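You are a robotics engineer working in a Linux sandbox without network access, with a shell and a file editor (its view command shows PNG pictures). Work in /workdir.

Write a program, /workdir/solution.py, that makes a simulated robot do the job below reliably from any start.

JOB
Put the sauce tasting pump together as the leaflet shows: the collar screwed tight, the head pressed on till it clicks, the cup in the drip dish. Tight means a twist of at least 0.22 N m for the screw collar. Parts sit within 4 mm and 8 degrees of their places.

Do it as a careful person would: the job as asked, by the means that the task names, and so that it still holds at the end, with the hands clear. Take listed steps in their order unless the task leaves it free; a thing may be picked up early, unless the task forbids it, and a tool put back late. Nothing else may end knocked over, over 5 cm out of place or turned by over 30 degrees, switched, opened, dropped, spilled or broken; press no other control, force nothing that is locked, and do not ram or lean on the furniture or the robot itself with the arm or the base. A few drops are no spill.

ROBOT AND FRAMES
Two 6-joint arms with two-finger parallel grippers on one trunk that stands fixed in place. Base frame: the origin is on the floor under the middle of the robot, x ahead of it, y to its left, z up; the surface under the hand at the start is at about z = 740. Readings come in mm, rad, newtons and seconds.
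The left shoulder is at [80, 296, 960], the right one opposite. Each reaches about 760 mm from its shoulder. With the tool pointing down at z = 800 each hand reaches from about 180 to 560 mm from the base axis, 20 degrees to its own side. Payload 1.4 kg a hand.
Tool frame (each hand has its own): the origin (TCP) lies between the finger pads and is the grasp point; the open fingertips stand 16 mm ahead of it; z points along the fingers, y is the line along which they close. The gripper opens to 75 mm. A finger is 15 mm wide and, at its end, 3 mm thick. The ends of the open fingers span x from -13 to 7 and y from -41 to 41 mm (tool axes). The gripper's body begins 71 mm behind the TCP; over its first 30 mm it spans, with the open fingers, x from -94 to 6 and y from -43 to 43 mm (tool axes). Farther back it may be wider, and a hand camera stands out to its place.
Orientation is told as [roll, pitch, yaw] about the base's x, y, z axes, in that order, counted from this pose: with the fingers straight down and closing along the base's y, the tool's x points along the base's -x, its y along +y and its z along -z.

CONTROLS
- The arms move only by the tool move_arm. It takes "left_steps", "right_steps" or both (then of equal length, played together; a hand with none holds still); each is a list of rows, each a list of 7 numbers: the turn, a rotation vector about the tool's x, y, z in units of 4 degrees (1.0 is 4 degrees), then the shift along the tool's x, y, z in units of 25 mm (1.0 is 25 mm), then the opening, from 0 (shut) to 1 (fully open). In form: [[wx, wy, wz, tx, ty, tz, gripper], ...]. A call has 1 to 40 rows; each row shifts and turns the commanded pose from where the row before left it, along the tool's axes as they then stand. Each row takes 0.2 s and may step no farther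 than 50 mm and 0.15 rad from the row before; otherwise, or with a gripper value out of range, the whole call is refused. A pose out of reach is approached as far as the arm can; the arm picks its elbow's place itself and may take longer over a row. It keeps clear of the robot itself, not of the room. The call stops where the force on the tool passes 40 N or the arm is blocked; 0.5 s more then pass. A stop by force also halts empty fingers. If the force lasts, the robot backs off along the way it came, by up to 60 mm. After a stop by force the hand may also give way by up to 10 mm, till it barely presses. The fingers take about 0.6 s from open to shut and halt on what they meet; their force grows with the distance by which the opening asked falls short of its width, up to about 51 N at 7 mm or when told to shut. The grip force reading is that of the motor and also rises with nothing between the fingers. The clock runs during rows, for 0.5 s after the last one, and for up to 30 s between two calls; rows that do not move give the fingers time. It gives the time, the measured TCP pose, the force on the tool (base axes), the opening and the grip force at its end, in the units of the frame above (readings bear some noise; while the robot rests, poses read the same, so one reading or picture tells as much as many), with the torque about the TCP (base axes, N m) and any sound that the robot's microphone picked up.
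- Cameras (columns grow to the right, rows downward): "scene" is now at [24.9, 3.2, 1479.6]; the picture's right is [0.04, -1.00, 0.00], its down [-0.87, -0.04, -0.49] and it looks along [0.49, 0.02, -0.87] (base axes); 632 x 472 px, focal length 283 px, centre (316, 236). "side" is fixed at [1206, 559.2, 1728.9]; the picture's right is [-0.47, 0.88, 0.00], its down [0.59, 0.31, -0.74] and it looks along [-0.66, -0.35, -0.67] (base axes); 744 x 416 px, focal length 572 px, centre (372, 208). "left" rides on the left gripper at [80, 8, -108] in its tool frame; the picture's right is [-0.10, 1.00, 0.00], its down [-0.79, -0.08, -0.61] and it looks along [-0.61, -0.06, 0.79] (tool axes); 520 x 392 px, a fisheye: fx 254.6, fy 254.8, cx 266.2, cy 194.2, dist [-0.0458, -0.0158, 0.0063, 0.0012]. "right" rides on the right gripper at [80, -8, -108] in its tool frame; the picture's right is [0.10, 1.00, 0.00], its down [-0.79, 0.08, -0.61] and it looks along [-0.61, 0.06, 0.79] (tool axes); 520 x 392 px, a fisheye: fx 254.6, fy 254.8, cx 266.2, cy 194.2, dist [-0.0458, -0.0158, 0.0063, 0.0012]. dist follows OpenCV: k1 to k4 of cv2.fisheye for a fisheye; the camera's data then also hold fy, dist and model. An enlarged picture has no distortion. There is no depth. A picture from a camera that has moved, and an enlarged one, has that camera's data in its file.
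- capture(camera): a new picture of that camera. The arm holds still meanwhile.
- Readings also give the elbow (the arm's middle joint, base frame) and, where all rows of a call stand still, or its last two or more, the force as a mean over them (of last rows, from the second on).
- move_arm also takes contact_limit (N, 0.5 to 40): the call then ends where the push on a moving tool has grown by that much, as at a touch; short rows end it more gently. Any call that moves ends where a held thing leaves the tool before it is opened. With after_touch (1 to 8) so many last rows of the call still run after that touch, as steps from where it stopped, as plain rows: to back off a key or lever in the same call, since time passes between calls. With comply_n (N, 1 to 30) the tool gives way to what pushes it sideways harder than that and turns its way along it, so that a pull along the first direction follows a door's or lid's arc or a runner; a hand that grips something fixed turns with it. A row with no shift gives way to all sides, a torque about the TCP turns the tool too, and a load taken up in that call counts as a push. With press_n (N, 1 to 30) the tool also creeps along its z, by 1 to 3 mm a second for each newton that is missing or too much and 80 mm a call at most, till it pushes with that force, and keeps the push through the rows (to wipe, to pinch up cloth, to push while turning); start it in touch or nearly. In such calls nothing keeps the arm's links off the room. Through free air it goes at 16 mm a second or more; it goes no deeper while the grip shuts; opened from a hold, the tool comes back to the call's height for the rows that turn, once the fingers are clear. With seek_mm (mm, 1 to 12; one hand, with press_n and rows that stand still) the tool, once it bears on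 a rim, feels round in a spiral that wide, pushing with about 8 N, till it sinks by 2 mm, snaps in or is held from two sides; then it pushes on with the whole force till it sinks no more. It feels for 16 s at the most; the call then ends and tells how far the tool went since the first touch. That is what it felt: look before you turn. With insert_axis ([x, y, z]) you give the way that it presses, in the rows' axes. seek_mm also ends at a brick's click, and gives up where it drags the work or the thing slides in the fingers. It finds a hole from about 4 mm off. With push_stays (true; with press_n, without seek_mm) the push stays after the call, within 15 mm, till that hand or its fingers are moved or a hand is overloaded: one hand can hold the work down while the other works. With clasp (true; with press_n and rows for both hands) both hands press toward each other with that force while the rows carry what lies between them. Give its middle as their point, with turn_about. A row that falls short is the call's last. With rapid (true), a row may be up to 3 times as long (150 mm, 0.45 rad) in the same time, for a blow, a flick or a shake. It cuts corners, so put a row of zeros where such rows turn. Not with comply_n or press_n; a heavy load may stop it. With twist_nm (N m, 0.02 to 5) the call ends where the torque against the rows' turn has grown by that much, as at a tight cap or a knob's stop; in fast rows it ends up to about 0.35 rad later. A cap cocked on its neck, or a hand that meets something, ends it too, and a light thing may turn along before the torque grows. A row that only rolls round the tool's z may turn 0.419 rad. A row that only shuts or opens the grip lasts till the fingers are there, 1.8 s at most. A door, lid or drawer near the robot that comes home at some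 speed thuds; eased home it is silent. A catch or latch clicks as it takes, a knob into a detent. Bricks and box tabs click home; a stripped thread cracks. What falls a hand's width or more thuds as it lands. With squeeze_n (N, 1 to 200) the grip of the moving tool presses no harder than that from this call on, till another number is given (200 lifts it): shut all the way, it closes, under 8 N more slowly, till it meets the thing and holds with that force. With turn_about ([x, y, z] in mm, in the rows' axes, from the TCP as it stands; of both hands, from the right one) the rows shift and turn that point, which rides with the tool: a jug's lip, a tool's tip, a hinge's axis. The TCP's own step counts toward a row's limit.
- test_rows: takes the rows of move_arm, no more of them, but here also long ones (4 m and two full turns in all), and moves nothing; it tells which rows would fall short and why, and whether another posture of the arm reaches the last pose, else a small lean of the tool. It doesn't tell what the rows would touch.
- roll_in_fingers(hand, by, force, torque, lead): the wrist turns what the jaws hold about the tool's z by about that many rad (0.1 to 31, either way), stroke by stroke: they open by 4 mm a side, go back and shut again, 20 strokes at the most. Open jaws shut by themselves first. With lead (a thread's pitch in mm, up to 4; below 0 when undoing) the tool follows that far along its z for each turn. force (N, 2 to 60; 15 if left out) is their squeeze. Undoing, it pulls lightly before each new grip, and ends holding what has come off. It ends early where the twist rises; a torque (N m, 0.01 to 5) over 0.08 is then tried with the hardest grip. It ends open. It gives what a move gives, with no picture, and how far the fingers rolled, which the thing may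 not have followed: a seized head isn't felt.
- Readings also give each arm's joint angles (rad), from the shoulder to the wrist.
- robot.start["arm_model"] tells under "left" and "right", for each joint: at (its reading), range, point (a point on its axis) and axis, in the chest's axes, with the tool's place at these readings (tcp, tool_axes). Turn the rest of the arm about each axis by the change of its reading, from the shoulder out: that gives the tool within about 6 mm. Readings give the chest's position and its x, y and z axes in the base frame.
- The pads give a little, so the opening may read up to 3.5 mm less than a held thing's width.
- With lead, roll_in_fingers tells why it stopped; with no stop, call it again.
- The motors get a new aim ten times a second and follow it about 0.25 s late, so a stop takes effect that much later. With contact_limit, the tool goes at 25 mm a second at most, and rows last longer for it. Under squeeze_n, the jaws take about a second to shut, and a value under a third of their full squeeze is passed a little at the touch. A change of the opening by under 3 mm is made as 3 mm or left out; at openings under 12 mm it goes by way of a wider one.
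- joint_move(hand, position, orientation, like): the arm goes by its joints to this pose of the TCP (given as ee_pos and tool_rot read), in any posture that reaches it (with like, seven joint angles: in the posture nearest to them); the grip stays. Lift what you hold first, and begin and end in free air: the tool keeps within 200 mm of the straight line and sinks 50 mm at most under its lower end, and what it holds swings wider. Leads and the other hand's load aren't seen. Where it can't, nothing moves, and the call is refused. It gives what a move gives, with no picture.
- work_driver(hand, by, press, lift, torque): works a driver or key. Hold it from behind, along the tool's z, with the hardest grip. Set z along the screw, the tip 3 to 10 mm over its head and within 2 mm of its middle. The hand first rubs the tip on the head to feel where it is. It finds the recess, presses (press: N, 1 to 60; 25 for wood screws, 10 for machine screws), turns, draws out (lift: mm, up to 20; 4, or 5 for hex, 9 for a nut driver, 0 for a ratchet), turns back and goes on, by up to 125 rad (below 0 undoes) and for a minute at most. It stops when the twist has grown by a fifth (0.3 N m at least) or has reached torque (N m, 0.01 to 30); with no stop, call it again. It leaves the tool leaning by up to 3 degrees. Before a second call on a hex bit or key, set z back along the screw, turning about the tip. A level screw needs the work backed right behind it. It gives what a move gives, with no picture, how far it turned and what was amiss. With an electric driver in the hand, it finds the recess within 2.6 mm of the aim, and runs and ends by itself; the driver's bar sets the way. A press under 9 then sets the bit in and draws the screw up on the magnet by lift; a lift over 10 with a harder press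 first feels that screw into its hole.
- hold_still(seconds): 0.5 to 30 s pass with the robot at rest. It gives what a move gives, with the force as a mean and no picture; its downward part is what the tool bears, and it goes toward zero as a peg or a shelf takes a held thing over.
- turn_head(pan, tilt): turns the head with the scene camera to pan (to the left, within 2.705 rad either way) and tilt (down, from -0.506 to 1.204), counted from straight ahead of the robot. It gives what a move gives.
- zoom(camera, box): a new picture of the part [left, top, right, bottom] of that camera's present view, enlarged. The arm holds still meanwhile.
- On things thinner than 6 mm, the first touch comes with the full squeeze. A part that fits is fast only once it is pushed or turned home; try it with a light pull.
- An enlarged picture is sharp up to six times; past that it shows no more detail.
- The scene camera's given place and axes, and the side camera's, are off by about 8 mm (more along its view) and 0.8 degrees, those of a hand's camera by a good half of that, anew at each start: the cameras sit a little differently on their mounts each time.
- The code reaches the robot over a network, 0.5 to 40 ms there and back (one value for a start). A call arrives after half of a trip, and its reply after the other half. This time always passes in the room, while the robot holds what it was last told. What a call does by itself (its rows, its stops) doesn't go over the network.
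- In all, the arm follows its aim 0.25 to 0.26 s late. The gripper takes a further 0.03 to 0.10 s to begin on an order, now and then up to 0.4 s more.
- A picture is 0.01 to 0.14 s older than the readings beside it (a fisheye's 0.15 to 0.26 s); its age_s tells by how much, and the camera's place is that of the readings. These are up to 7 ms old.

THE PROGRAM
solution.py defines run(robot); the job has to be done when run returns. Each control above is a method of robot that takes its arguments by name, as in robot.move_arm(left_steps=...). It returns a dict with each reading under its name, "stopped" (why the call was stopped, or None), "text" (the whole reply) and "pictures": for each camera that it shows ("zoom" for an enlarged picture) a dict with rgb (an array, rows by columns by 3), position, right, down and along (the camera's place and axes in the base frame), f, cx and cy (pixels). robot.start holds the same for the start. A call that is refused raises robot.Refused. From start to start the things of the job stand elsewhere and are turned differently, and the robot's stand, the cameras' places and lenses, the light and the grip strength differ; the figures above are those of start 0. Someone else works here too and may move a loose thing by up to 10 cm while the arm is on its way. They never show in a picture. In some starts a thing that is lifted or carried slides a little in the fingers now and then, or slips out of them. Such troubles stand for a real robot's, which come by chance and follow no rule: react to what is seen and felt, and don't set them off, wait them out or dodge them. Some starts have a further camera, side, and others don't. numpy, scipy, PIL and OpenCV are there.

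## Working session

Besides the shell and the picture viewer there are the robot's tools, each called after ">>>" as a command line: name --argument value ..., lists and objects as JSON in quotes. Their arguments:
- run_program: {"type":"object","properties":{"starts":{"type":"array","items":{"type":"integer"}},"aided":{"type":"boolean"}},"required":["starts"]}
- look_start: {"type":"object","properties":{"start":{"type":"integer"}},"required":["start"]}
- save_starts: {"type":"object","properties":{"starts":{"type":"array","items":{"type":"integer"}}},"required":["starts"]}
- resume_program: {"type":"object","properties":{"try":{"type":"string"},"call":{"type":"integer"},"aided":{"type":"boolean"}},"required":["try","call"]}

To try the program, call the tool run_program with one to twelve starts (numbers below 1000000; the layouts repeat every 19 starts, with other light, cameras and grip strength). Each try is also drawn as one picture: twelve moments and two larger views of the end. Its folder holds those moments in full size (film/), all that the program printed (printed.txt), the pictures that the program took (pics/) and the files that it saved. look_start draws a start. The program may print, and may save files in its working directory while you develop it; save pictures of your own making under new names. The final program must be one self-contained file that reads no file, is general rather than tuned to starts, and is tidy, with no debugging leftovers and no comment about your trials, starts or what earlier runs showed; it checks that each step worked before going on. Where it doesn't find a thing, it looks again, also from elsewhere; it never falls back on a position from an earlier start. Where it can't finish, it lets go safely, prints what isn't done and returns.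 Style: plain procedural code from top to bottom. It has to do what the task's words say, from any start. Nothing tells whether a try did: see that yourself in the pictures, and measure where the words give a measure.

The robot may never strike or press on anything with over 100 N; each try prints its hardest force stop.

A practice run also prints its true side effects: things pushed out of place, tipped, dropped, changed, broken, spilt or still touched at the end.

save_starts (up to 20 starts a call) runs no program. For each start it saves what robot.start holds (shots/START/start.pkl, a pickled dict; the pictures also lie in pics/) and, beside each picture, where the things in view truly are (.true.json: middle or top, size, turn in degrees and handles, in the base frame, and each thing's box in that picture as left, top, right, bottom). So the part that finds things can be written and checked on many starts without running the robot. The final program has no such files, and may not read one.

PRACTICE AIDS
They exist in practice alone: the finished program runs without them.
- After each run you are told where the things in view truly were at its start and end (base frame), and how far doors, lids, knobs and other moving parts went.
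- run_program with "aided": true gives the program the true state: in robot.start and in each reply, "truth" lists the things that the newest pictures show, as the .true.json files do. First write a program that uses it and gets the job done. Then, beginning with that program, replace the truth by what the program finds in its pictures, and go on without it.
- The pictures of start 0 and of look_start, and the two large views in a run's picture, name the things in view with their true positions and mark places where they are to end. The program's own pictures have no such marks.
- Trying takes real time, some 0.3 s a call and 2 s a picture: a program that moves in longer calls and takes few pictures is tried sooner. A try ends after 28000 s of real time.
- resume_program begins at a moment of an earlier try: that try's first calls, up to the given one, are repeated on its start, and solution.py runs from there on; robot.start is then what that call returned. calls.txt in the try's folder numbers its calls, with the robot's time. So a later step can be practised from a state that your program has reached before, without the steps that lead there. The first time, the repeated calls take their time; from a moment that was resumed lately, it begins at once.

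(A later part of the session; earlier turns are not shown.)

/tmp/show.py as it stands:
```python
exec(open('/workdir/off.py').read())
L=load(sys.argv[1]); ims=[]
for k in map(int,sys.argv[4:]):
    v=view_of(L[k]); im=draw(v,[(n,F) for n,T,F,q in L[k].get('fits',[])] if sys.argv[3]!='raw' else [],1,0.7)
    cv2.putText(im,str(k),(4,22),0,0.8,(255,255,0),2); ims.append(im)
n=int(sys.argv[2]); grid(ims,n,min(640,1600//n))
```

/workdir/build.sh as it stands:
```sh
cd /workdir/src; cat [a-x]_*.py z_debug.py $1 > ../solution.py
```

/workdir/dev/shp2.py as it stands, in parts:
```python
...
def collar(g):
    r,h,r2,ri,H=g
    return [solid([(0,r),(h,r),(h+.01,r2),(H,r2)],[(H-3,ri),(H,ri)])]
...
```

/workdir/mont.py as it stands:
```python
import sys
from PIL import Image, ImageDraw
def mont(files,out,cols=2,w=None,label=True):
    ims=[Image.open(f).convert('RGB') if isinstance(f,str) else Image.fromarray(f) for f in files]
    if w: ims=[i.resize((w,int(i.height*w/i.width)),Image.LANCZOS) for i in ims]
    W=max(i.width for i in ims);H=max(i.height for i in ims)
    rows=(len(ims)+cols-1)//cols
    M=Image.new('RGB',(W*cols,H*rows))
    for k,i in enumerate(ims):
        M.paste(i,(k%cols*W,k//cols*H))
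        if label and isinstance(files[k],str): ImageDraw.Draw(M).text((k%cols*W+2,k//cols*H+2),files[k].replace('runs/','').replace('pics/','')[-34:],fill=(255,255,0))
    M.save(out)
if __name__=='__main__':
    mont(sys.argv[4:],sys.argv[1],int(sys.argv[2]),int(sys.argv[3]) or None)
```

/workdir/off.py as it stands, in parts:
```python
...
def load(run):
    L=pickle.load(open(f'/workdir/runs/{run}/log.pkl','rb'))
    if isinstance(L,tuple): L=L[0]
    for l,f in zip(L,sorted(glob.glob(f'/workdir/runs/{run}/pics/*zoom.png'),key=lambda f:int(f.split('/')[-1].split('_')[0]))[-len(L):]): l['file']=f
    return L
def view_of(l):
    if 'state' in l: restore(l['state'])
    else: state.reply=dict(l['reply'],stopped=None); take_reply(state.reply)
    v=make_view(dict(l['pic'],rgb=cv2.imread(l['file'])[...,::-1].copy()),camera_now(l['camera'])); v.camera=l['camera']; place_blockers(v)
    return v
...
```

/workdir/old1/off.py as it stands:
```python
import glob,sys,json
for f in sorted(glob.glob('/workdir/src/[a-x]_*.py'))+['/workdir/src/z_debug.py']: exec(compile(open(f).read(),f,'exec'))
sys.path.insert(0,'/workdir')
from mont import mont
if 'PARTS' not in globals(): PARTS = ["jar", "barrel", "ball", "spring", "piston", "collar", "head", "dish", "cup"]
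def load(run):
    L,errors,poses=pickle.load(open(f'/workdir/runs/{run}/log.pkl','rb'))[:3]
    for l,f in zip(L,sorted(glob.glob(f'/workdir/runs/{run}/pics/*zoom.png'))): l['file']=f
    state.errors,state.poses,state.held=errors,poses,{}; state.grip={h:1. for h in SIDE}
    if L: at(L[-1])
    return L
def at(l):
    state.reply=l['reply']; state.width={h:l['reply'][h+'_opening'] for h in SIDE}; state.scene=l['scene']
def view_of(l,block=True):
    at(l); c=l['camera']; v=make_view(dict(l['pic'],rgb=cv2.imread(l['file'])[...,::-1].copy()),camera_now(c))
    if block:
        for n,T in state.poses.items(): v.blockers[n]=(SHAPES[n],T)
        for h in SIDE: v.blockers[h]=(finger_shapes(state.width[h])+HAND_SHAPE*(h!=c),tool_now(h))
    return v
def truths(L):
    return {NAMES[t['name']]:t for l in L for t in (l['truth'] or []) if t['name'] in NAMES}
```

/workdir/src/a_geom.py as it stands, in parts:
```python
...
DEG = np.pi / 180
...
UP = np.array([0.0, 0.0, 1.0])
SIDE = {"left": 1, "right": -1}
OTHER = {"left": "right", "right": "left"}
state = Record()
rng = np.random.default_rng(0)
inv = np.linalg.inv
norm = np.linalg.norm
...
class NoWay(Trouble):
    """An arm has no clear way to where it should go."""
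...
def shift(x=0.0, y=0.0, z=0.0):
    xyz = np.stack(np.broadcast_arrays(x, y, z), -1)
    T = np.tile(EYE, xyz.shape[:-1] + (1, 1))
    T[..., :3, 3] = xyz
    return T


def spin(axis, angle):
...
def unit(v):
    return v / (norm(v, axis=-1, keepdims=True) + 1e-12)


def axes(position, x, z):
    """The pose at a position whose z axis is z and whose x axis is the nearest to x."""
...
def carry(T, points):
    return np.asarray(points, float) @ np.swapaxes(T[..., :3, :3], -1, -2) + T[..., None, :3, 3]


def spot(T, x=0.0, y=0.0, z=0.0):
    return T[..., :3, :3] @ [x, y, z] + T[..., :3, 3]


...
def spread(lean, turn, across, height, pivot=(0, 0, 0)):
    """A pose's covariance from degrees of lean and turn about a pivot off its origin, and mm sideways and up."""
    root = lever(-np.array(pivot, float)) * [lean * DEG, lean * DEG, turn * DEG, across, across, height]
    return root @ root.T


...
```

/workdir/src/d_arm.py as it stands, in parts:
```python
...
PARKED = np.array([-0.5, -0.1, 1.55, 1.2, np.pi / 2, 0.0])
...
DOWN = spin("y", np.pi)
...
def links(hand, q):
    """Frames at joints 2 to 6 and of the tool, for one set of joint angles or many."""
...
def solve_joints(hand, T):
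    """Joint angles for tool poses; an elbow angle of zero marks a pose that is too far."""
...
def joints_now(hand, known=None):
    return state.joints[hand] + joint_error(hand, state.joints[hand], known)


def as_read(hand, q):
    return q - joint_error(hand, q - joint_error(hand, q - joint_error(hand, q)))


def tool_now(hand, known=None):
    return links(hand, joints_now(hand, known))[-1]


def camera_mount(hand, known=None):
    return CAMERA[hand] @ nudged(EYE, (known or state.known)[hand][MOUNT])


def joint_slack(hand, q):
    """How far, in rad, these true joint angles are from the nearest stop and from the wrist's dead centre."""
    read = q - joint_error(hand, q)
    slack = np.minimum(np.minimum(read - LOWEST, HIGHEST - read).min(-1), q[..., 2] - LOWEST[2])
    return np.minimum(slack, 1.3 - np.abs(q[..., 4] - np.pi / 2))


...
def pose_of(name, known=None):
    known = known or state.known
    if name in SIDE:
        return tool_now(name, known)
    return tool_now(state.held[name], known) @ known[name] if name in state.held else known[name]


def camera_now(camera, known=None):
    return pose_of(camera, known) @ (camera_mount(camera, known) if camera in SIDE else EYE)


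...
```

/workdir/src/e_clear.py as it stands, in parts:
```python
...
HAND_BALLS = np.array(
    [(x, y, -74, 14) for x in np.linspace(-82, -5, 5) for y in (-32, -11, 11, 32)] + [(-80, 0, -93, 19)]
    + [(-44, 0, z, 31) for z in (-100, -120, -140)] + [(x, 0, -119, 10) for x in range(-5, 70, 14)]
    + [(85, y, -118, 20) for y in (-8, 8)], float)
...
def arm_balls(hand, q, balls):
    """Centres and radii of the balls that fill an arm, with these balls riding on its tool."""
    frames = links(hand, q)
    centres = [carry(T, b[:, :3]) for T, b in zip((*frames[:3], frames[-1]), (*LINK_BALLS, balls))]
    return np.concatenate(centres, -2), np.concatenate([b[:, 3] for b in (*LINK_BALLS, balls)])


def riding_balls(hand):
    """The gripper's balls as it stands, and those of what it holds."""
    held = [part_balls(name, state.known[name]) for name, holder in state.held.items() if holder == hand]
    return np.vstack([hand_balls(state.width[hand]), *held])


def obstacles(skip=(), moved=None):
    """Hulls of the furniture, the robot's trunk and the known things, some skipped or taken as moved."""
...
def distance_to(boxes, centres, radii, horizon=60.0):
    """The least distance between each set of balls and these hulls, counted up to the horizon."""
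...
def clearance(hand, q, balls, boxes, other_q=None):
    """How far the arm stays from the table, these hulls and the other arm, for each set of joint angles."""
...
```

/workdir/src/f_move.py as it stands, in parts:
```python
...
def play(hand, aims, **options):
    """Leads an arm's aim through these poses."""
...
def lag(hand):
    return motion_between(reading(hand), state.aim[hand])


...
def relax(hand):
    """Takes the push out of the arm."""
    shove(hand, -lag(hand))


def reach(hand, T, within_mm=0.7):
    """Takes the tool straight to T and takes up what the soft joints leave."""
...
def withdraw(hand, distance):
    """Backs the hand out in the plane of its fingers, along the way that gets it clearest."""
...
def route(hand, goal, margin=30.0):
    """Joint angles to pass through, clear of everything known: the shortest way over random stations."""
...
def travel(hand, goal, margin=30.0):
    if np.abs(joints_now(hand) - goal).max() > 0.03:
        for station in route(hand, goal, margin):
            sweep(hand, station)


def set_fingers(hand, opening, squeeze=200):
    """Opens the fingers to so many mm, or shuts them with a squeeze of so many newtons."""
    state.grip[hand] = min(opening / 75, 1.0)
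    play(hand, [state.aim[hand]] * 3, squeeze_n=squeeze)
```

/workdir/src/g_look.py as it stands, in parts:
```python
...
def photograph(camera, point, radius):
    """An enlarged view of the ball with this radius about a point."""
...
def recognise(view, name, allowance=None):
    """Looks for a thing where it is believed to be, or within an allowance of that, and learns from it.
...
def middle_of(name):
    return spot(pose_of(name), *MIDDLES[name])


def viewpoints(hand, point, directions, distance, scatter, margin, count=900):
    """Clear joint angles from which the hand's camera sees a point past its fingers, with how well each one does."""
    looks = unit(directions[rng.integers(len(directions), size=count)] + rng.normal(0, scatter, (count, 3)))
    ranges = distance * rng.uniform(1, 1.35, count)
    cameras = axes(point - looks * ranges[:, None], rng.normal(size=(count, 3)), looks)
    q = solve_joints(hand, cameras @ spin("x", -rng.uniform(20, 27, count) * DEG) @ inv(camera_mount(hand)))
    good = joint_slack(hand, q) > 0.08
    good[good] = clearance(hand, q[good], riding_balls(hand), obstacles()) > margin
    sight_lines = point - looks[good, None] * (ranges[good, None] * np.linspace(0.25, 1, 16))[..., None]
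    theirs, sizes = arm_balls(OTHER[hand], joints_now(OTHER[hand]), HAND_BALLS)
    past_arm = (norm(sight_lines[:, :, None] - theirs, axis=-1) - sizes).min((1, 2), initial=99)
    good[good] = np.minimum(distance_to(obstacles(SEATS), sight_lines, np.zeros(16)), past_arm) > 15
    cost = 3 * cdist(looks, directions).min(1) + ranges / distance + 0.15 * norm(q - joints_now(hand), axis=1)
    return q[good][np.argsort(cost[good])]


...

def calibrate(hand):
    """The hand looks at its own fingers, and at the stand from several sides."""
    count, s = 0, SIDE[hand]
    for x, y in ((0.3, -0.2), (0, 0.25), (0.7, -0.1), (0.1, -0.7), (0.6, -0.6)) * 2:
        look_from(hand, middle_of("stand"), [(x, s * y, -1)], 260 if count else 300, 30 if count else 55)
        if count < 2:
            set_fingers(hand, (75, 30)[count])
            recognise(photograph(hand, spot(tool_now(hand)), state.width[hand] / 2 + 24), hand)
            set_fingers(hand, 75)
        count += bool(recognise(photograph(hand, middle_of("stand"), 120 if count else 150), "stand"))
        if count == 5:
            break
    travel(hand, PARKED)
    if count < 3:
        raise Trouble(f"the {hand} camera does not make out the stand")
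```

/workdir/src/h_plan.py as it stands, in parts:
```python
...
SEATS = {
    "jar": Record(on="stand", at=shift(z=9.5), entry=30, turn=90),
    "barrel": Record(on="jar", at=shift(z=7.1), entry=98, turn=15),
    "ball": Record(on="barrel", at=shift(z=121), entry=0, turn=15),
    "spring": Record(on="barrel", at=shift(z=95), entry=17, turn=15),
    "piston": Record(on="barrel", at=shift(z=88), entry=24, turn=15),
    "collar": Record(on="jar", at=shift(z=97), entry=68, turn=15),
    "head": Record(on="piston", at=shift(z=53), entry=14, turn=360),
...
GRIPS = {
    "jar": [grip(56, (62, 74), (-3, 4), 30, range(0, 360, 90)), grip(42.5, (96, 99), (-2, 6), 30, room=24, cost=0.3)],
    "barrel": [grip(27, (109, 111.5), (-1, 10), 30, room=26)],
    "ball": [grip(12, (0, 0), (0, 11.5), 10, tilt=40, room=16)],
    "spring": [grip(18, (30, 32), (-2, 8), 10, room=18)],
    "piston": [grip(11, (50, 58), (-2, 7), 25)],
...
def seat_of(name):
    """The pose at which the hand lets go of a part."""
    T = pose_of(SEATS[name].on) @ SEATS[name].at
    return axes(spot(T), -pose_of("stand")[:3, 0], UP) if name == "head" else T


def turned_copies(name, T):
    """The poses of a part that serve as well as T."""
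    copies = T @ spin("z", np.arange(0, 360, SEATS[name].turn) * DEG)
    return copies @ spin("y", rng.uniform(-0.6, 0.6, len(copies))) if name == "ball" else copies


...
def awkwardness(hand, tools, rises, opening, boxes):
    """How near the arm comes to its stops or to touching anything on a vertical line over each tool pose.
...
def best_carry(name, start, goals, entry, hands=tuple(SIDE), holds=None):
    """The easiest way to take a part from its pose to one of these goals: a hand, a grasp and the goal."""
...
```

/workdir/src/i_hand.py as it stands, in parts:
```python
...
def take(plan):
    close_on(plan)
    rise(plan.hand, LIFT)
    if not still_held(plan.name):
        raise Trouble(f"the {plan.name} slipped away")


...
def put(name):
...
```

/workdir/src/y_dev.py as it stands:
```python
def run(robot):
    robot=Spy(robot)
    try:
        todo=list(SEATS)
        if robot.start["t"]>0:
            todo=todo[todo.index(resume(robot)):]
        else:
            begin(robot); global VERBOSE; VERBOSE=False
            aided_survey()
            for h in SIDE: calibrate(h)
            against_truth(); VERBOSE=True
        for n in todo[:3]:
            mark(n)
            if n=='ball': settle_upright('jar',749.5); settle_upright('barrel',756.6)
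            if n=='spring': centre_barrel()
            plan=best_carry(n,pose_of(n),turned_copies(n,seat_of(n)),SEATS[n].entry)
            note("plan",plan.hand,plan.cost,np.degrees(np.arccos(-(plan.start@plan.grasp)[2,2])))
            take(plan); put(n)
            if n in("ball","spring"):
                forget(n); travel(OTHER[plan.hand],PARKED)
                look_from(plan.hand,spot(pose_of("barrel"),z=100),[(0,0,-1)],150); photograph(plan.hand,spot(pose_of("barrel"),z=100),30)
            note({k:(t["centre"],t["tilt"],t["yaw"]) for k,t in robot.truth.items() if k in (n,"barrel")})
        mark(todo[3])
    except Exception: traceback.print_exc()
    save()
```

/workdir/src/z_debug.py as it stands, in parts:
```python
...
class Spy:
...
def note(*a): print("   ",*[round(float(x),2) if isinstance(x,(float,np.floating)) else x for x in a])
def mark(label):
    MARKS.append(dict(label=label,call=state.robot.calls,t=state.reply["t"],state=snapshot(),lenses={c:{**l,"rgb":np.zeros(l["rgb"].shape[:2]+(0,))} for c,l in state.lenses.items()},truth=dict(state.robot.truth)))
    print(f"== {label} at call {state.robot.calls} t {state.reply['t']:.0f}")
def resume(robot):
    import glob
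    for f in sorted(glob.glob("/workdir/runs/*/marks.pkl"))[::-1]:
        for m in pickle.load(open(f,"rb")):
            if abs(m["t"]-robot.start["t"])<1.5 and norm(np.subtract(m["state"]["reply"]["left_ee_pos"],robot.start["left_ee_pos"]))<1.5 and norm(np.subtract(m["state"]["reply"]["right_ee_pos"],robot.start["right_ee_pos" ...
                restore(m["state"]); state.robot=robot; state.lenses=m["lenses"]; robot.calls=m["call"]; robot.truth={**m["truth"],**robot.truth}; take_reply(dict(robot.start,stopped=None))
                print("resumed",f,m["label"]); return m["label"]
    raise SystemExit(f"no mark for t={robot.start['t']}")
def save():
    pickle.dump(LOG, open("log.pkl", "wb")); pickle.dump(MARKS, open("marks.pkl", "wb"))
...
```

```bash
cd /workdir; python3 - <<'E'
s=open('src/g_look.py').read()
a=s.index('def viewpoints'); b=s.index('def calibrate')
s=s[:a]+'''def viewpoints(hand, point, directions, distance, scatter, margin, count=5000):
    """Clear joint angles from which the hand's camera sees a point past its fingers, the best first."""
    looks = unit(directions[rng.integers(len(directions), size=count)] + rng.normal(0, scatter, (count, 3)))
    ranges, offsets = distance * (1 + np.abs(rng.normal(0, 2 * scatter, count))), rng.normal(0, 0.15, (2, count))
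    cameras = axes(point - looks * ranges[:, None], rng.normal(size=(count, 3)), looks)
    q = solve_joints(hand, cameras @ spin("x", -0.4 - np.abs(offsets[0]) / 2) @ spin("y", offsets[1])
                     @ inv(camera_mount(hand)))
    cost = 3 * cdist(looks, directions).min(1) + ranges / distance + 0.15 * norm(q - joints_now(hand), axis=1)
    good = np.flatnonzero(joint_slack(hand, q) > 0.08)
    lines = point - looks[good, None] * (ranges[good, None] * np.linspace(0.25, 1, 16))[..., None]
    theirs, sizes = arm_balls(OTHER[hand], joints_now(OTHER[hand]), HAND_BALLS)
    past_arm = (cdist(lines.reshape(-1, 3), theirs) - sizes).reshape(len(good), 16 * len(sizes)).min(1)
    good = good[np.minimum(distance_to(obstacles(SEATS), lines, np.zeros(16)), past_arm) > 12]
    good = good[np.argsort(cost[good])[:400]]
    return q[good][clearance(hand, q[good], riding_balls(hand), obstacles()) > margin]


def look_from(hand, point, directions, distance, margin=30.0):
    """Brings a hand's camera to where it looks at a point as nearly along one of these directions as it can."""
    for scatter in (0.15, 0.3, 0.6):
        for q in viewpoints(hand, point, unit(np.array(directions, float)), distance, scatter, margin)[:2]:
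            with suppress(NoWay):
                return travel(hand, q, margin)
    raise NoWay(f"the {hand} camera cannot get a view")


'''+s[b:]
open('src/g_look.py','w').write(s)
E
cat > /tmp/v1.py <<'E'
exec(open('/workdir/off.py').read())
L=load('016_start0'); v=view_of(L[32]); hand='left'
mouth=spot(seat_of('spring'))+17*UP
across = unit(np.cross(UP, mouth - spot(camera_now(hand))))
print(across, tool_now('left'), joints_now('left'))
for sc in (.15,.3,.6):
    t0=time.time(); q=viewpoints('right',mouth+10*UP,unit(np.array([across-.5*UP,-across-.5*UP])),170,sc,20)
    C=links('right',q)[-1]@camera_mount('right'); d=mouth-spot(C)
    print(sc,len(q),time.time()-t0,unit(d[:3]),norm(d[:3],axis=1))
    for g in q[:2]:
        t0=time.time()
        try: print(len(route('right',g,20)),time.time()-t0)
        except NoWay: print('noway',time.time()-t0)
E
python3 /tmp/v1.py
```

```text
[ 0.76 -0.65  0.  ] [[  0.63   0.65   0.43 486.46]
 [  0.58  -0.76   0.31  56.61]
 [  0.53   0.06  -0.85 926.64]
 [  0.     0.     0.     1.  ]] [ 0.77  0.75  1.2   1.08  2.12 -1.67]
0.15 8 0.017674922943115234 [[ 0.62 -0.57 -0.54]
 [ 0.62 -0.55 -0.56]
 [ 0.65 -0.54 -0.54]] [184.17 182.96 204.94]
noway 2.1721889972686768
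noway 2.118067502975464
0.3 8 0.021497249603271484 [[ 0.66 -0.33 -0.68]
 [-0.29  0.65 -0.7 ]
 [ 0.81 -0.18 -0.55]] [179.27 180.61 229.03]
noway 2.3445496559143066
1 0.024554729461669922
0.6 22 0.021994590759277344 [[ 0.7  -0.45 -0.56]
 [-0.26  0.72 -0.64]
 [-0.29  0.81 -0.51]] [188.16 245.71 327.63]
noway 1.9001517295837402
1 0.024717092514038086
```

```bash
cd /workdir; python3 - <<'E'
s=open('src/g_look.py').read()
a=s.index('    for scatter in (0.15, 0.3, 0.6):'); b=s.index('    raise NoWay(f"the {hand} camera')
s=s[:a]+'''    for scatter in (0.15, 0.3, 0.6):
        q = viewpoints(hand, point, unit(np.array(directions, float)), distance, scatter, margin)
        for _ in range(3):
            if len(q):
                with suppress(NoWay):
                    return travel(hand, q[0], margin)
                q = q[norm(q - q[0], axis=1) > 0.8]
'''+s[b:]
s=s.replace("margin, count=5000)","margin, count=12000)")
open('src/g_look.py','w').write(s)
s=open('src/i_hand.py').read()
s=s.replace('''    across = unit(np.cross(UP, mouth - spot(camera_now(hand))))
    look_from(OTHER[hand], mouth + 10 * UP, [across - 0.5 * UP, -across - 0.5 * UP], 170, 20)
''','''    own = unit((mouth - spot(camera_now(hand))) * [1, 1, 0])
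    others = carry(spin("z", np.radians([55, 90, 125, -55, -90, -125])), [own - 0.5 * UP])[:, 0]
    look_from(OTHER[hand], mouth + 10 * UP, others, 170, 20)
''')
open('src/i_hand.py','w').write(s)
s=open('src/y_dev.py').read()
s=s.replace("todo[:3]","todo[:2]").replace("mark(todo[3])","mark(todo[2])")
open('src/y_dev.py','w').write(s)
E
sh build.sh y_dev.py; python3 /tmp/show.py 016_start0 4 fit 16 17 18 23 27 30 31 32
```

```text
(no output)
```

>>> resume_program --try "runs/016_start0" --call 396 --aided true

```text
start 0: the program ran to its end; ended at 629 s after 256 calls; force stops 0; side effects: none; picture: runs/017_start0/film.png
truly, at the start (base frame, mm): square pump jar middle [346.0, -279.0, 792.0], turned 164.0 degrees; pump barrel middle [432.0, 206.0, 761.0], turned 148.0 degrees; valve ball middle [296.0, 395.0, 746.0], turned 151.0 degrees; pump spring middle [536.0, 251.0, 758.0], turned 106.0 degrees; pump piston middle [346.0, 345.0, 781.0], turned -146.0 degrees; drip dish middle [320.0, 47.0, 748.0], turned 77.0 degrees; tasting cup middle [528.0, -211.0, 758.0], turned -43.0 degrees; screw collar middle [654.0, -68.0, 754.0], turned -55.0 degrees; pump head middle [322.0, 196.0, 762.0], turned -109.0 degrees; drying board middle [420.0, 295.0, 767.0], turned -90.0 degrees; pump stand middle [458.0, 50.0, 760.0], turned -90.0 degrees; pump leaflet middle [668.0, 262.0, 873.0], turned -91.0 degrees
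truly, at the end (base frame, mm): square pump jar middle [491.0, 51.0, 802.0], turned 90.0 degrees; pump barrel middle [490.0, 51.0, 813.0], turned 46.0 degrees; pump spring middle [490.0, 51.0, 832.0], turned 79.0 degrees; pump piston middle [490.0, 51.0, 883.0], turned 123.0 degrees; drip dish middle [320.0, 47.0, 748.0], turned 77.0 degrees; tasting cup middle [528.0, -211.0, 758.0], turned -43.0 degrees; screw collar middle [654.0, -68.0, 754.0], turned -55.0 degrees; pump head middle [322.0, 196.0, 762.0], turned -109.0 degrees; pump stand middle [458.0, 50.0, 760.0], turned -90.0 degrees; pump leaflet middle [668.0, 262.0, 873.0], turned -91.0 degrees; drying board middle [420.0, 295.0, 767.0], turned -90.0 degrees; wiring chart middle [881.0, 10.0, 873.0], turned 90.0 degrees
h0.71 s0 d[-0.  -0.  -0.1][0.  0.1 0.2]
      #24 l spring q0.14 sh0.54 s2 d[-1.7  0.7  0.1][-0.7  3.1 -3.5]
      #25 r spring q0.26 sh0.71 s10 d[-4.7  3.1  0.1][1.3 7.7 4.2]
    in base [  0.22   0.25 119.97  -2.03  -0.4   91.59]
    {'barrel': ([490.0, 52.0, 813.0], 0, 47.0), 'spring': ([489.0, 52.0, 832.0], 0, 80.0)}
== piston at call 555 t 542
    plan left 0.04 26.9
      #27 l piston q0.84 sh1.00 s4 d[ 0.4  0.4 -0. ][-6.6  4.2 -0. ]
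      #28 l piston q0.84 sh1.00 s1 d[ 0.7  0.1 -0. ][-0.6 -1.   0.8]
      #29 l piston q0.83 sh1.00 s2 d[ 0.5 -0.2 -0.1][ 0.4 -2.1  0.7]
    take: missing -0.1 lag [ 0.11 -1.1  -3.14]
      #30 l piston q0.80 sh1.00 s0 d[ 0.3 -0.2 -0. ][ 0.2 -0.4  0.5]
    width 9.9 force 30.3
    grasp off [ 0.3  -0.4  -0.28 -1.15 -1.03 -1.74]
      #31 l piston q0.85 sh0.80 s0 d[ 0.2  0.4 -0.2][-0.4 -0.3  0.2]
    goal cost 0.0
      #32 l piston q0.77 sh0.81 s0 d[-0.1 -0.1  0.3][-0.1  0.   0.1]
      #33 r barrel q0.77 sh0.58 s0 d[ 0. -0.  0.][-0.3 -0.3 -0.3]
      #33 r piston q0.84 sh0.71 s0 d[ 0.2  0.4 -0. ][-0.7  0.3 -0.1]
      #34 l barrel q0.70 sh0.63 s0 d[ 0. -0.  0.][-0.3  0.4  0.1]
      #34 l piston q0.76 sh0.81 s0 d[-0.1 -0.1 -0. ][ 0.2 -0.1 -0.1]
    off [-0.15 -0.18  0.15  0.7   0.53  0.9 ]
      #35 r barrel q0.63 sh0.57 s0 d[0. 0. 0.][ 0.1 -0.1  0.1]
      #35 r piston q0.82 sh0.69 s0 d[ 0.2  0.3 -0. ][-0.  -0.1 -0.2]
      #36 l barrel q0.67 sh0.61 s0 d[-0.  0.  0.][-0.   0.2  0.2]
      #36 l piston q0.76 sh0.80 s0 d[-0.1 -0.1  0. ][ 0.  -0.  -0.1]
    off [-0.06 -0.06 -0.08  0.21  0.56 -0.18]
      #37 r barrel q0.61 sh0.56 s0 d[ 0. -0.  0.][-0.  -0.1  0. ]
      #37 r piston q0.83 sh0.69 s0 d[ 0.1  0.2 -0. ][-0.1 -0.  -0.2]
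      #38 l barrel q0.67 sh0.60 s1 d[-0.  0.  0.][0.2 0.7 0. ]
      #38 l piston q0.76 sh0.80 s0 d[-0.1 -0.1 -0. ][-0.  -0.  -0.1]
    off [-0.06 -0.14 -0.18  0.07  0.64  0.05]
    fit: missing 5.38 lag [ 0.64  1.75 -9.31]
      #39 r barrel q0.69 sh0.54 s2 d[ 0.2  0.  -0. ][ 0.1 -0.9 -0.4]
      #39 r piston q0.70 sh0.36 s0 d[0. 0. 0.][-0.   0.4  0.2]
      #40 l barrel q0.66 sh0.64 s0 d[-0. -0. -0.][-0.1  0.   0.2]
      #40 l piston q0.73 sh0.50 s0 d[-0.1 -0.   0. ][-0.  -0.  -0.1]
      #41 l piston q0.83 sh0.71 s0 d[-0.1  0.   0. ][ 0.8  0.5 -0.4]
      #42 r piston q0.81 sh0.66 s0 d[ 0.2  0.2 -0. ][-0.5  0.  -0.8]
    in base [ -0.56  -0.07 165.16  -0.15  -0.33  93.94]
    {'barrel': ([490.0, 51.0, 813.0], 0, 46.0), 'piston': ([490.0, 51.0, 883.0], 0, 123.0)}
== collar at call 652 t 629
```

View /workdir/m.png

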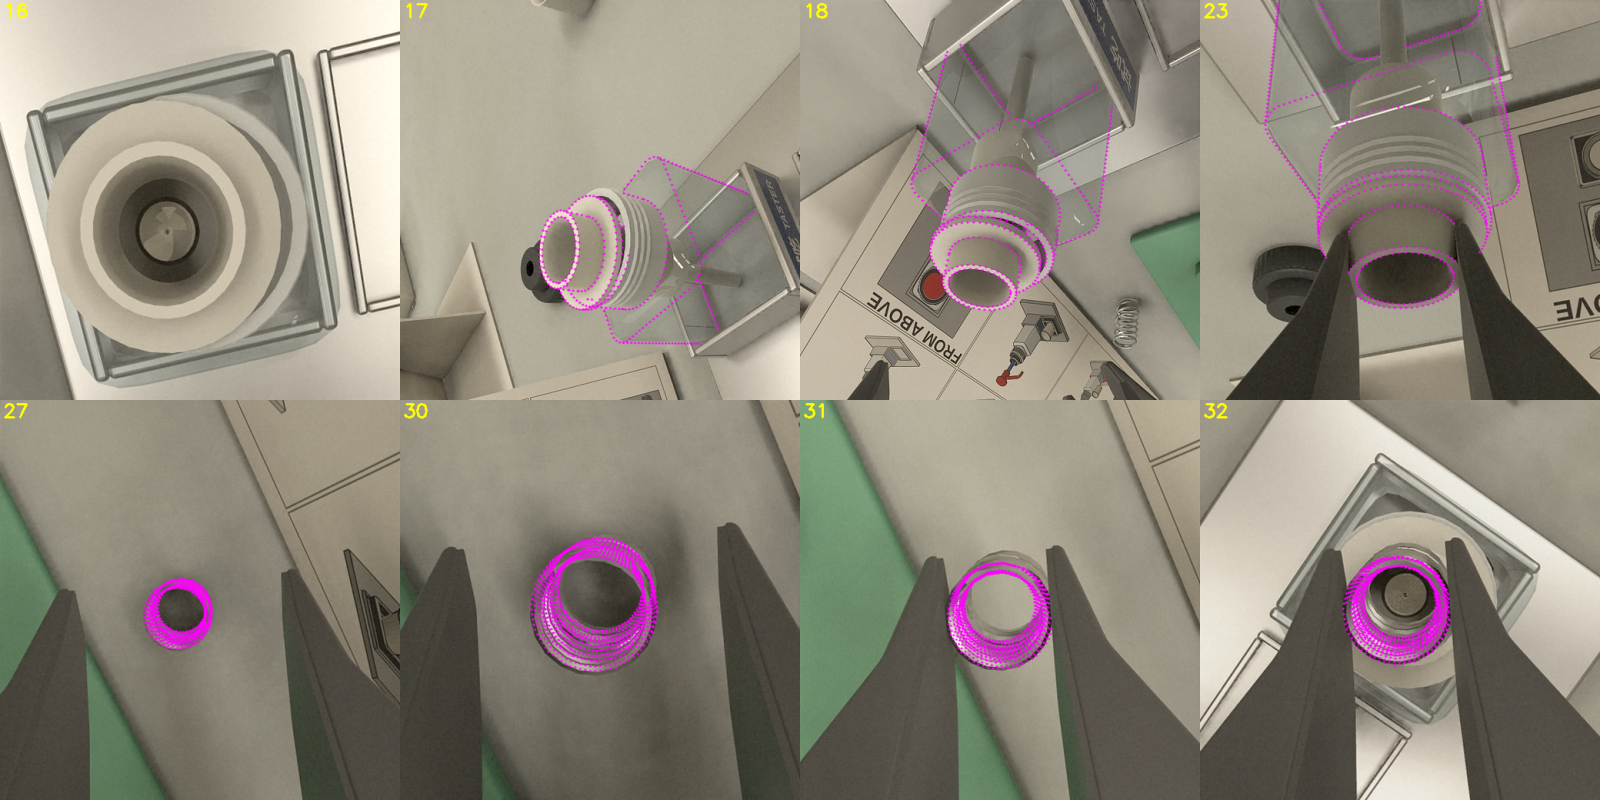

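```bash
cd /workdir; python3 - <<'E'
s=open('src/h_plan.py').read()
s=s.replace('at=shift(z=88), entry=24','at=shift(z=93), entry=19').replace('at=shift(z=97), entry=68','at=shift(z=97), entry=71')
open('src/h_plan.py','w').write(s)
E
cat > src/j_screw.py <<'E'
# ---------------------------------------------------------------- screwing the collar down

def best_stroke(collar):
    """The hand and the tool poses, 5 degrees apart, of the longest easy clockwise stroke on the collar."""
    hold, best = GRIPS["collar"][0], Record(score=-np.inf)
    for hand in SIDE:
        for tilt in np.arange(-45, 60, 7.5):
            tools = (collar @ spin("z", -np.arange(0, 360, 5) * DEG) @ shift(z=hold.heights[0])
                     @ spin("y", tilt * DEG) @ DOWN @ inv(shift(*hold.pad)))
            easy = awkwardness(hand, tools, (-6, 20), hold.opening, obstacles()) < 0.8
            runs = [np.cumprod(np.roll(easy, -k)).sum() for k in range(len(easy))]
            score = min(max(runs), 36) - abs(tilt) / 3
            if max(runs) > 6 and score > best.score:
                best = Record(score=score, hand=hand, tools=np.roll(tools, -np.argmax(runs), 0)[:min(max(runs), 37)])
    return best


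def follow(hand, tools, **options):
    play(hand, links(hand, as_read(hand, solve_joints(hand, tools)))[-1], **options)


E
cat > src/y_dev2.py <<'E'
def run(robot):
    robot=Spy(robot)
    try:
        label=resume(robot); n="collar"
        if label=="collar":
            plan=best_carry(n,pose_of(n),turned_copies(n,seat_of(n)),SEATS[n].entry)
            note("plan",plan.hand,plan.cost,np.degrees(np.arccos(-(plan.start@plan.grasp)[2,2])))
            take(plan); put(n)
            note({k:(t["centre"],t["tilt"],t["yaw"]) for k,t in robot.truth.items() if k in (n,"barrel","piston","jar")})
            mark("screw")
        for k in range(19): pass
        b=best_stroke(axes(spot(pose_of(n)),[1,0,0],UP)); note(b.hand,len(b.tools),np.degrees(np.arccos(-b.tools[0,2,2])))
    except Exception: traceback.print_exc()
    save()
E
sh build.sh y_dev2.py
```

```text
(no output)
```

>>> resume_program --try "runs/017_start0" --call 652 --aided true

```text
start 0: the program ran to its end; ended at 742 s after 132 calls; force stops 0; side effects: none; picture: runs/018_start0/film.png
truly, at the start (base frame, mm): square pump jar middle [346.0, -279.0, 792.0], turned 164.0 degrees; pump barrel middle [432.0, 206.0, 761.0], turned 148.0 degrees; valve ball middle [296.0, 395.0, 746.0], turned 151.0 degrees; pump spring middle [536.0, 251.0, 758.0], turned 106.0 degrees; pump piston middle [346.0, 345.0, 781.0], turned -146.0 degrees; drip dish middle [320.0, 47.0, 748.0], turned 77.0 degrees; tasting cup middle [528.0, -211.0, 758.0], turned -43.0 degrees; screw collar middle [654.0, -68.0, 754.0], turned -55.0 degrees; pump head middle [322.0, 196.0, 762.0], turned -109.0 degrees; drying board middle [420.0, 295.0, 767.0], turned -90.0 degrees; pump stand middle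 [458.0, 50.0, 760.0], turned -90.0 degrees; pump leaflet middle [668.0, 262.0, 873.0], turned -91.0 degrees
truly, at the end (base frame, mm): square pump jar middle [491.0, 51.0, 802.0], turned 90.0 degrees; pump barrel middle [490.0, 51.0, 813.0], turned 47.0 degrees; valve ball middle [490.0, 51.0, 815.0], turned -144.0 degrees; pump spring middle [490.0, 51.0, 832.0], turned 79.0 degrees; pump piston middle [490.0, 51.0, 884.0], turned 123.0 degrees; drip dish middle [320.0, 47.0, 748.0], turned 77.0 degrees; tasting cup middle [528.0, -211.0, 758.0], turned -43.0 degrees; screw collar middle [491.0, 51.0, 867.0], turned -14.0 degrees; pump head middle [322.0, 196.0, 762.0], turned -109.0 degrees; pump stand middle [458.0, 50.0, 760.0], turned -90.0 degrees; pump leaflet middle [668.0, 262.0, 873.0], turned -91.0 degrees; drying board middle [420.0, 295.0, 767.0], turned -90.0 degrees; wiring chart middle [881.0, 10.0, 873.0], turned 90.0 degrees
resumed /workdir/runs/017_start0/marks.pkl collar
    plan right 0.43 47.79
      #0 r collar q0.72 sh1.00 s0 d[-0.3  0.1  0. ][-2.1 -0.3 -0.7]
      #1 r collar q0.66 sh1.00 s0 d[-0.2  0.2  0. ][-0.5  0.4 -0.3]
      #2 r collar q0.58 sh1.00 s0 d[-0.1  0.1 -0. ][ 0.2 -0.3 -0.2]
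    take: missing -1.0 lag [ 0.21 -0.26 -1.18]
      #3 r collar q0.55 sh1.00 s1 d[-0.3  0.3  0. ][-0.1 -0.1 -0.3]
    width 50.6 force 29.9
    grasp off [-0.06  0.2  -0.02  0.98  0.26 -1.66]
      #4 r collar q0.55 sh0.98 s0 d[ 0.3 -0.1 -0.2][0.7 0.5 0.1]
    goal cost 0.07
      #5 r collar q0.61 sh0.98 s0 d[-0.  -0.1  0. ][-0.1 -0.   0. ]
      #6 l jar q0.43 sh0.43 s0 d[0.  0.2 0. ][-0.5 -0.4 -0.5]
      #6 l collar q0.74 sh0.75 s3 d[-0.  -0.1  0.2][ 0.6  2.  -1.8]
      #7 r jar q0.46 sh0.43 s0 d[ 0.   0.1 -0.1][-0.2  0.2 -0.2]
      #7 r collar q0.66 sh0.97 s0 d[-0.1 -0.   0. ][-0.1 -0.5  0.1]
    off [ 0.07  0.21 -0.39 -0.89 -1.95 -0.1 ]
      #8 l jar q0.45 sh0.44 s0 d[0.1 0.1 0. ][-0.2 -0.3 -0.2]
      #8 l collar q0.72 sh0.75 s0 d[ 0.1 -0.1  0.1][-0.2  0.4 -0.4]
      #9 r jar q0.54 sh0.35 s0 d[-0.1 -0.1  0. ][0.2 0.2 0.2]
      #9 r collar q0.62 sh0.98 s0 d[ 0.  0. -0.][-0.1 -0.3  0.1]
    off [ 0.   -0.1   0.2   0.06 -0.03  0.91]
      #10 l jar q0.44 sh0.46 s0 d[0.  0.1 0.1][ 0.   0.1 -0.3]
      #10 l collar q0.74 sh0.74 s1 d[ 0.1 -0.1  0.1][-0.2  0.9 -0.4]
      #11 r jar q0.50 sh0.34 s0 d[ 0.   0.1 -0.1][ 0.1  0.1 -0.1]
      #11 r collar q0.64 sh0.96 s0 d[-0.  0.  0.][-0.  -0.3  0. ]
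    off [ 0.    0.05  0.02 -0.44 -0.51 -2.26]
    fit: missing 7.29 lag [-1.29 -0.01 -8.99]
      #12 l jar q0.50 sh0.31 s0 d[0.  0.1 0.1][-0.   0.3 -0.4]
      #12 l collar q0.70 sh0.68 s0 d[-0.1  0.1  0. ][-0.5 -0.2 -1. ]
      #13 r jar q0.67 sh0.11 s0 d[-0.  -0.1  0. ][-0.2  0.7  0.6]
      #13 r collar q0.64 sh0.92 s0 d[-0.  -0.1  0. ][ 0.  -0.1  0. ]
      #14 l collar q0.59 sh0.86 s0 d[-0.3  0.1 -0. ][ 0.2 -0.3 -0.2]
      #15 r collar q0.56 sh0.94 s2 d[ 0.2 -0.2 -0.1][ 1.5 -1.5  0.9]
    in base [   0.24    0.07 -105.03   -0.05    0.11  102.49]
    {'jar': ([491.0, 51.0, 802.0], 0, 90.0), 'barrel': ([490.0, 51.0, 813.0], 0, 47.0), 'piston': ([490.0, 51.0, 884.0], 0, 123.0), 'collar': ([491.0, 51.0, 867.0], 0, -14.0)}
== screw at call 784 t 742
    left 37 15.0
```

```bash
cd /workdir; cat > src/y_dev2.py <<'E'
def run(robot):
    robot=Spy(robot)
    try:
        label=resume(robot); n="collar"
        collar=axes(spot(pose_of(n)),[1,0,0],UP)
        b=best_stroke(collar); hand=b.hand; note(b.hand,len(b.tools),np.degrees(np.arccos(-b.tools[0,2,2])))
        travel(OTHER[hand],PARKED); set_fingers(hand,75)
        travel(hand,solve_joints(hand,shift(z=25)@b.tools[0]),15)
        rel=inv(collar)@b.tools
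        done=False
        for k in range(8):
            recognise(photograph(hand,middle_of(n),45),n,spread(.2,.1,.5,1.5))
            tools=axes(spot(pose_of(n)),[1,0,0],UP)@rel
            reach(hand,tools[0])
            set_fingers(hand,0,8)
            t=robot.truth["collar"]
            note("stroke",k,"width",state.width[hand],state.reply[hand+"_grip_force"],t["centre"],t["yaw"],t["tilt"],"jar",robot.truth["jar"]["yaw"],spot(pose_of(n)))
            out=[]
            for i in range(3,37,3):
                follow(hand,shift(z=-4)@tools[i-2:i+1])
                l=lag(hand); out.append(f"{state.reply[hand+'_wrist_torque'][2]:.2f}/{l[2]/DEG:.1f}/{spot(tool_now(hand))[2]-tools[0,2,3]:.1f}")
                if state.reply[hand+'_wrist_torque'][2]>0.5 or state.reply[hand+'_wrist_torque'][2]<-0.5: done=True; break
            print("     "," ".join(out),l[3:])
            relax(hand); set_fingers(hand,75)
            if done: break
            follow(hand,tools[i::-1])
        recognise(photograph(hand,middle_of(n),45),n,spread(.2,.1,.5,1.5)); note(robot.truth["collar"],robot.truth["jar"]["yaw"])
        withdraw(hand,50); mark("head")
    except Exception: traceback.print_exc()
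    save()
E
sh build.sh y_dev2.py
```

```text
(no output)
```

>>> resume_program --try "runs/018_start0" --call 784 --aided true

```text
start 0: the program ran to its end; ended at 972 s after 166 calls; force stops 0; side effects: pump piston is still touched; pump collar is still touched; picture: runs/019_start0/film.png
truly, at the start (base frame, mm): square pump jar middle [346.0, -279.0, 792.0], turned 164.0 degrees; pump barrel middle [432.0, 206.0, 761.0], turned 148.0 degrees; valve ball middle [296.0, 395.0, 746.0], turned 151.0 degrees; pump spring middle [536.0, 251.0, 758.0], turned 106.0 degrees; pump piston middle [346.0, 345.0, 781.0], turned -146.0 degrees; drip dish middle [320.0, 47.0, 748.0], turned 77.0 degrees; tasting cup middle [528.0, -211.0, 758.0], turned -43.0 degrees; screw collar middle [654.0, -68.0, 754.0], turned -55.0 degrees; pump head middle [322.0, 196.0, 762.0], turned -109.0 degrees; drying board middle [420.0, 295.0, 767.0], turned -90.0 degrees; pump stand middle [458.0, 50.0, 760.0], turned -90.0 degrees; pump leaflet middle [668.0, 262.0, 873.0], turned -91.0 degrees
truly, at the end (base frame, mm): square pump jar middle [490.0, 51.0, 803.0], turned 90.0 degrees; pump barrel middle [490.0, 51.0, 813.0], turned 46.0 degrees; pump piston middle [490.0, 52.0, 883.0], turned 122.0 degrees; drip dish middle [320.0, 47.0, 748.0], turned 77.0 degrees; tasting cup middle [528.0, -211.0, 758.0], turned -43.0 degrees; screw collar middle [490.0, 51.0, 858.0], turned -25.0 degrees; pump head middle [322.0, 196.0, 762.0], turned -109.0 degrees; pump stand middle [458.0, 50.0, 760.0], turned -90.0 degrees; pump leaflet middle [668.0, 262.0, 873.0], turned -91.0 degrees; drying board middle [420.0, 295.0, 767.0], turned -90.0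 degrees; wiring chart middle [881.0, 10.0, 873.0], turned 90.0 degrees
0.03/-0.6/0.8 0.14/-0.4/0.3 0.11/-0.4/0.0 0.05/-0.4/-0.0 0.05/-0.5/-0.1 0.11/-0.6/-0.0 0.05/-0.3/-0.6 0.08/-0.1/-0.8 [ 0.41 -0.66 -3.19]
      #2 l collar q0.62 sh0.94 s1 d[-0.1 -0.1 -0.1][-0.6 -0.8 -1.9]
    stroke 2 width 50.9 10.5 [490.0, 50.0, 864.0] -10.0 0 jar 89.0 [487.53  54.19 849.81]
      0.10/-0.2/-1.8 0.07/-0.2/-2.4 0.08/-0.7/-2.0 0.13/-0.4/-3.1 0.08/-0.2/-2.5 0.07/-0.5/-2.6 0.08/-0.1/-3.3 0.10/-0.6/-2.8 0.05/-0.5/-3.3 0.07/-0.3/-3.7 0.01/-0.5/-3.4 0.12/-0.3/-3.8 [-0.47 -1.43 -0.2 ]
      #3 l collar q0.63 sh0.94 s1 d[ 0.   0.  -0.1][-0.5 -0.6 -1.9]
    stroke 3 width 51.2 5.9 [490.0, 50.0, 863.0] 171.0 0 jar 89.0 [487.42  53.98 848.37]
      0.06/-0.4/1.3 0.11/-0.2/0.9 0.07/-0.2/0.7 0.08/-0.2/1.0 0.08/-0.5/0.1 0.05/-0.3/0.2 0.04/-0.5/0.0 0.10/-0.7/-0.0 0.07/-0.2/0.0 0.08/-0.4/0.3 0.05/-0.5/0.4 0.05/-0.3/-0.1 [-0.4  -1.49 -3.96]
      #4 l collar q0.61 sh0.94 s0 d[-0. -0.  0.][ 0.2  0.3 -1.3]
    stroke 4 width 51.2 10.5 [490.0, 50.0, 861.0] -8.0 0 jar 89.0 [487.52  54.04 847.38]
      0.10/-0.4/-0.8 0.03/-0.4/-0.7 0.07/-0.2/-1.0 0.06/-0.2/-0.9 0.07/-0.3/-1.1 0.05/-0.6/-1.0 0.09/-0.2/-1.7 0.05/-0.2/-1.8 0.04/-0.4/-1.6 0.12/-0.3/-2.1 0.09/-0.1/-2.2 0.07/-0.2/-2.6 [ 0.66 -0.84 -1.34]
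      #5 l collar q0.62 sh0.94 s1 d[ 0.   0.  -0.1][-0.3 -0.4 -2.4]
    stroke 5 width 51.2 10.2 [490.0, 50.0, 860.0] 174.0 0 jar 89.0 [487.49  53.86 845.57]
      0.05/-0.3/-1.2 0.08/-0.5/-1.5 0.11/-0.0/-0.9 0.06/-0.3/-1.2 0.10/-0.5/-1.2 0.07/-0.3/-1.2 0.04/-0.3/-2.1 0.06/-0.4/-2.1 0.06/-0.3/-2.3 0.06/-0.3/-2.1 0.09/-0.2/-2.4 0.10/-0.2/-2.8 [ 0.36 -1.25 -1.24]
      #6 l collar q0.63 sh0.94 s1 d[ 0.   0.1 -0.2][-0.3 -0.4 -1.7]
    stroke 6 width 51.5 10.4 [489.0, 50.0, 858.0] -4.0 0 jar 89.0 [487.42  53.71 844.27]
   !! 950 move_arm stopped in row 3 (left hand): the held thing left the tool; the commanded pose is now the measured one []
Traceback (most recent call last):
  File "solution.py", line 1317, in run
    follow(hand,shift(z=-4)@tools[i-2:i+1])
    ~~~~~~^^^^^^^^^^^^^^^^^^^^^^^^^^^^^^^^^
  File "solution.py", line 1205, in follow
    play(hand, links(hand, as_read(hand, solve_joints(hand, tools)))[-1], **options)
    ~~~~^^^^^^^^^^^^^^^^^^^^^^^^^^^^^^^^^^^^^^^^^^^^^^^^^^^^^^^^^^^^^^^^^^^^^^^^^^^^
  File "solution.py", line 716, in play
    raise Trouble(f"the {hand} arm was stopped: {state.reply['stopped']}")
<run_path>.Trouble: the left arm was stopped: stopped in row 3 (left hand): the held thing left the tool; the commanded pose is now the measured one
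```

```bash
cd /workdir; head -12 runs/019_start0/printed.txt | cut -c1-250; tail -4 runs/019_start0/calls.txt | cut -c1-400; ls runs/019_start0/film; python3 - <<'E'
import cv2,glob
f=sorted(glob.glob('/workdir/runs/019_start0/film/*'))
print(f[-3:])
E
```

```text
resumed /workdir/runs/018_start0/marks.pkl screw
    left 37 15.0
      #0 l collar q0.60 sh0.93 s0 d[-0.2 -0.3  0.1][ 0.5 -0.3  0.3]
    stroke 0 width 50.6 10.8 [490.0, 51.0, 868.0] -14.0 0 jar 90.0 [488.09  54.43 852.2 ]
      -0.01/-0.1/-2.4 0.03/-0.4/-2.3 0.11/-0.1/-2.2 0.07/-0.3/-2.7 0.02/-0.5/-2.5 0.12/-0.4/-2.6 0.04/-0.4/-3.1 0.03/-0.2/-3.2 0.09/-0.2/-3.6 0.15/-0.2/-3.7 0.06/-0.4/-3.0 0.08/-0.2/-4.2 [ 0.7  -0.22  0.19]
      #1 l collar q0.63 sh0.94 s1 d[-0.2 -0.  -0. ][-1.1 -0.4 -1.3]
    stroke 1 width 50.6 10.4 [490.0, 50.0, 865.0] 168.0 0 jar 89.0 [487.71  54.41 851.31]
      0.04/-0.3/0.9 0.06/-0.1/0.8 0.07/-0.3/0.7 0.10/-0.3/0.7 0.03/-0.6/0.8 0.14/-0.4/0.3 0.11/-0.4/0.0 0.05/-0.4/-0.0 0.05/-0.5/-0.1 0.11/-0.6/-0.0 0.05/-0.3/-0.6 0.08/-0.1/-0.8 [ 0.41 -0.66 -3.19]
      #2 l collar q0.62 sh0.94 s1 d[-0.1 -0.1 -0.1][-0.6 -0.8 -1.9]
    stroke 2 width 50.9 10.5 [490.0, 50.0, 864.0] -10.0 0 jar 89.0 [487.53  54.19 849.81]
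      0.10/-0.2/-1.8 0.07/-0.2/-2.4 0.08/-0.7/-2.0 0.13/-0.4/-3.1 0.08/-0.2/-2.5 0.07/-0.5/-2.6 0.08/-0.1/-3.3 0.10/-0.6/-2.8 0.05/-0.5/-3.3 0.07/-0.3/-3.7 0.01/-0.5/-3.4 0.12/-0.3/-3.8 [-0.47 -1.43 -0.2 ]
      #3 l collar q0.63 sh0.94 s1 d[ 0.   0.  -0.1][-0.5 -0.6 -1.9]
947 966.5 s move_arm
948 968.2 s move_arm
949 969.3 s move_arm
950 972.2 s move_arm
00_629s.png
01_662s.png
02_697s.png
03_697s.png
04_735s.png
05_774s.png
06_815s.png
07_859s.png
08_904s.png
09_904s.png
10_952s.png
11_972s.png
['/workdir/runs/019_start0/film/09_904s.png', '/workdir/runs/019_start0/film/10_952s.png', '/workdir/runs/019_start0/film/11_972s.png']
```

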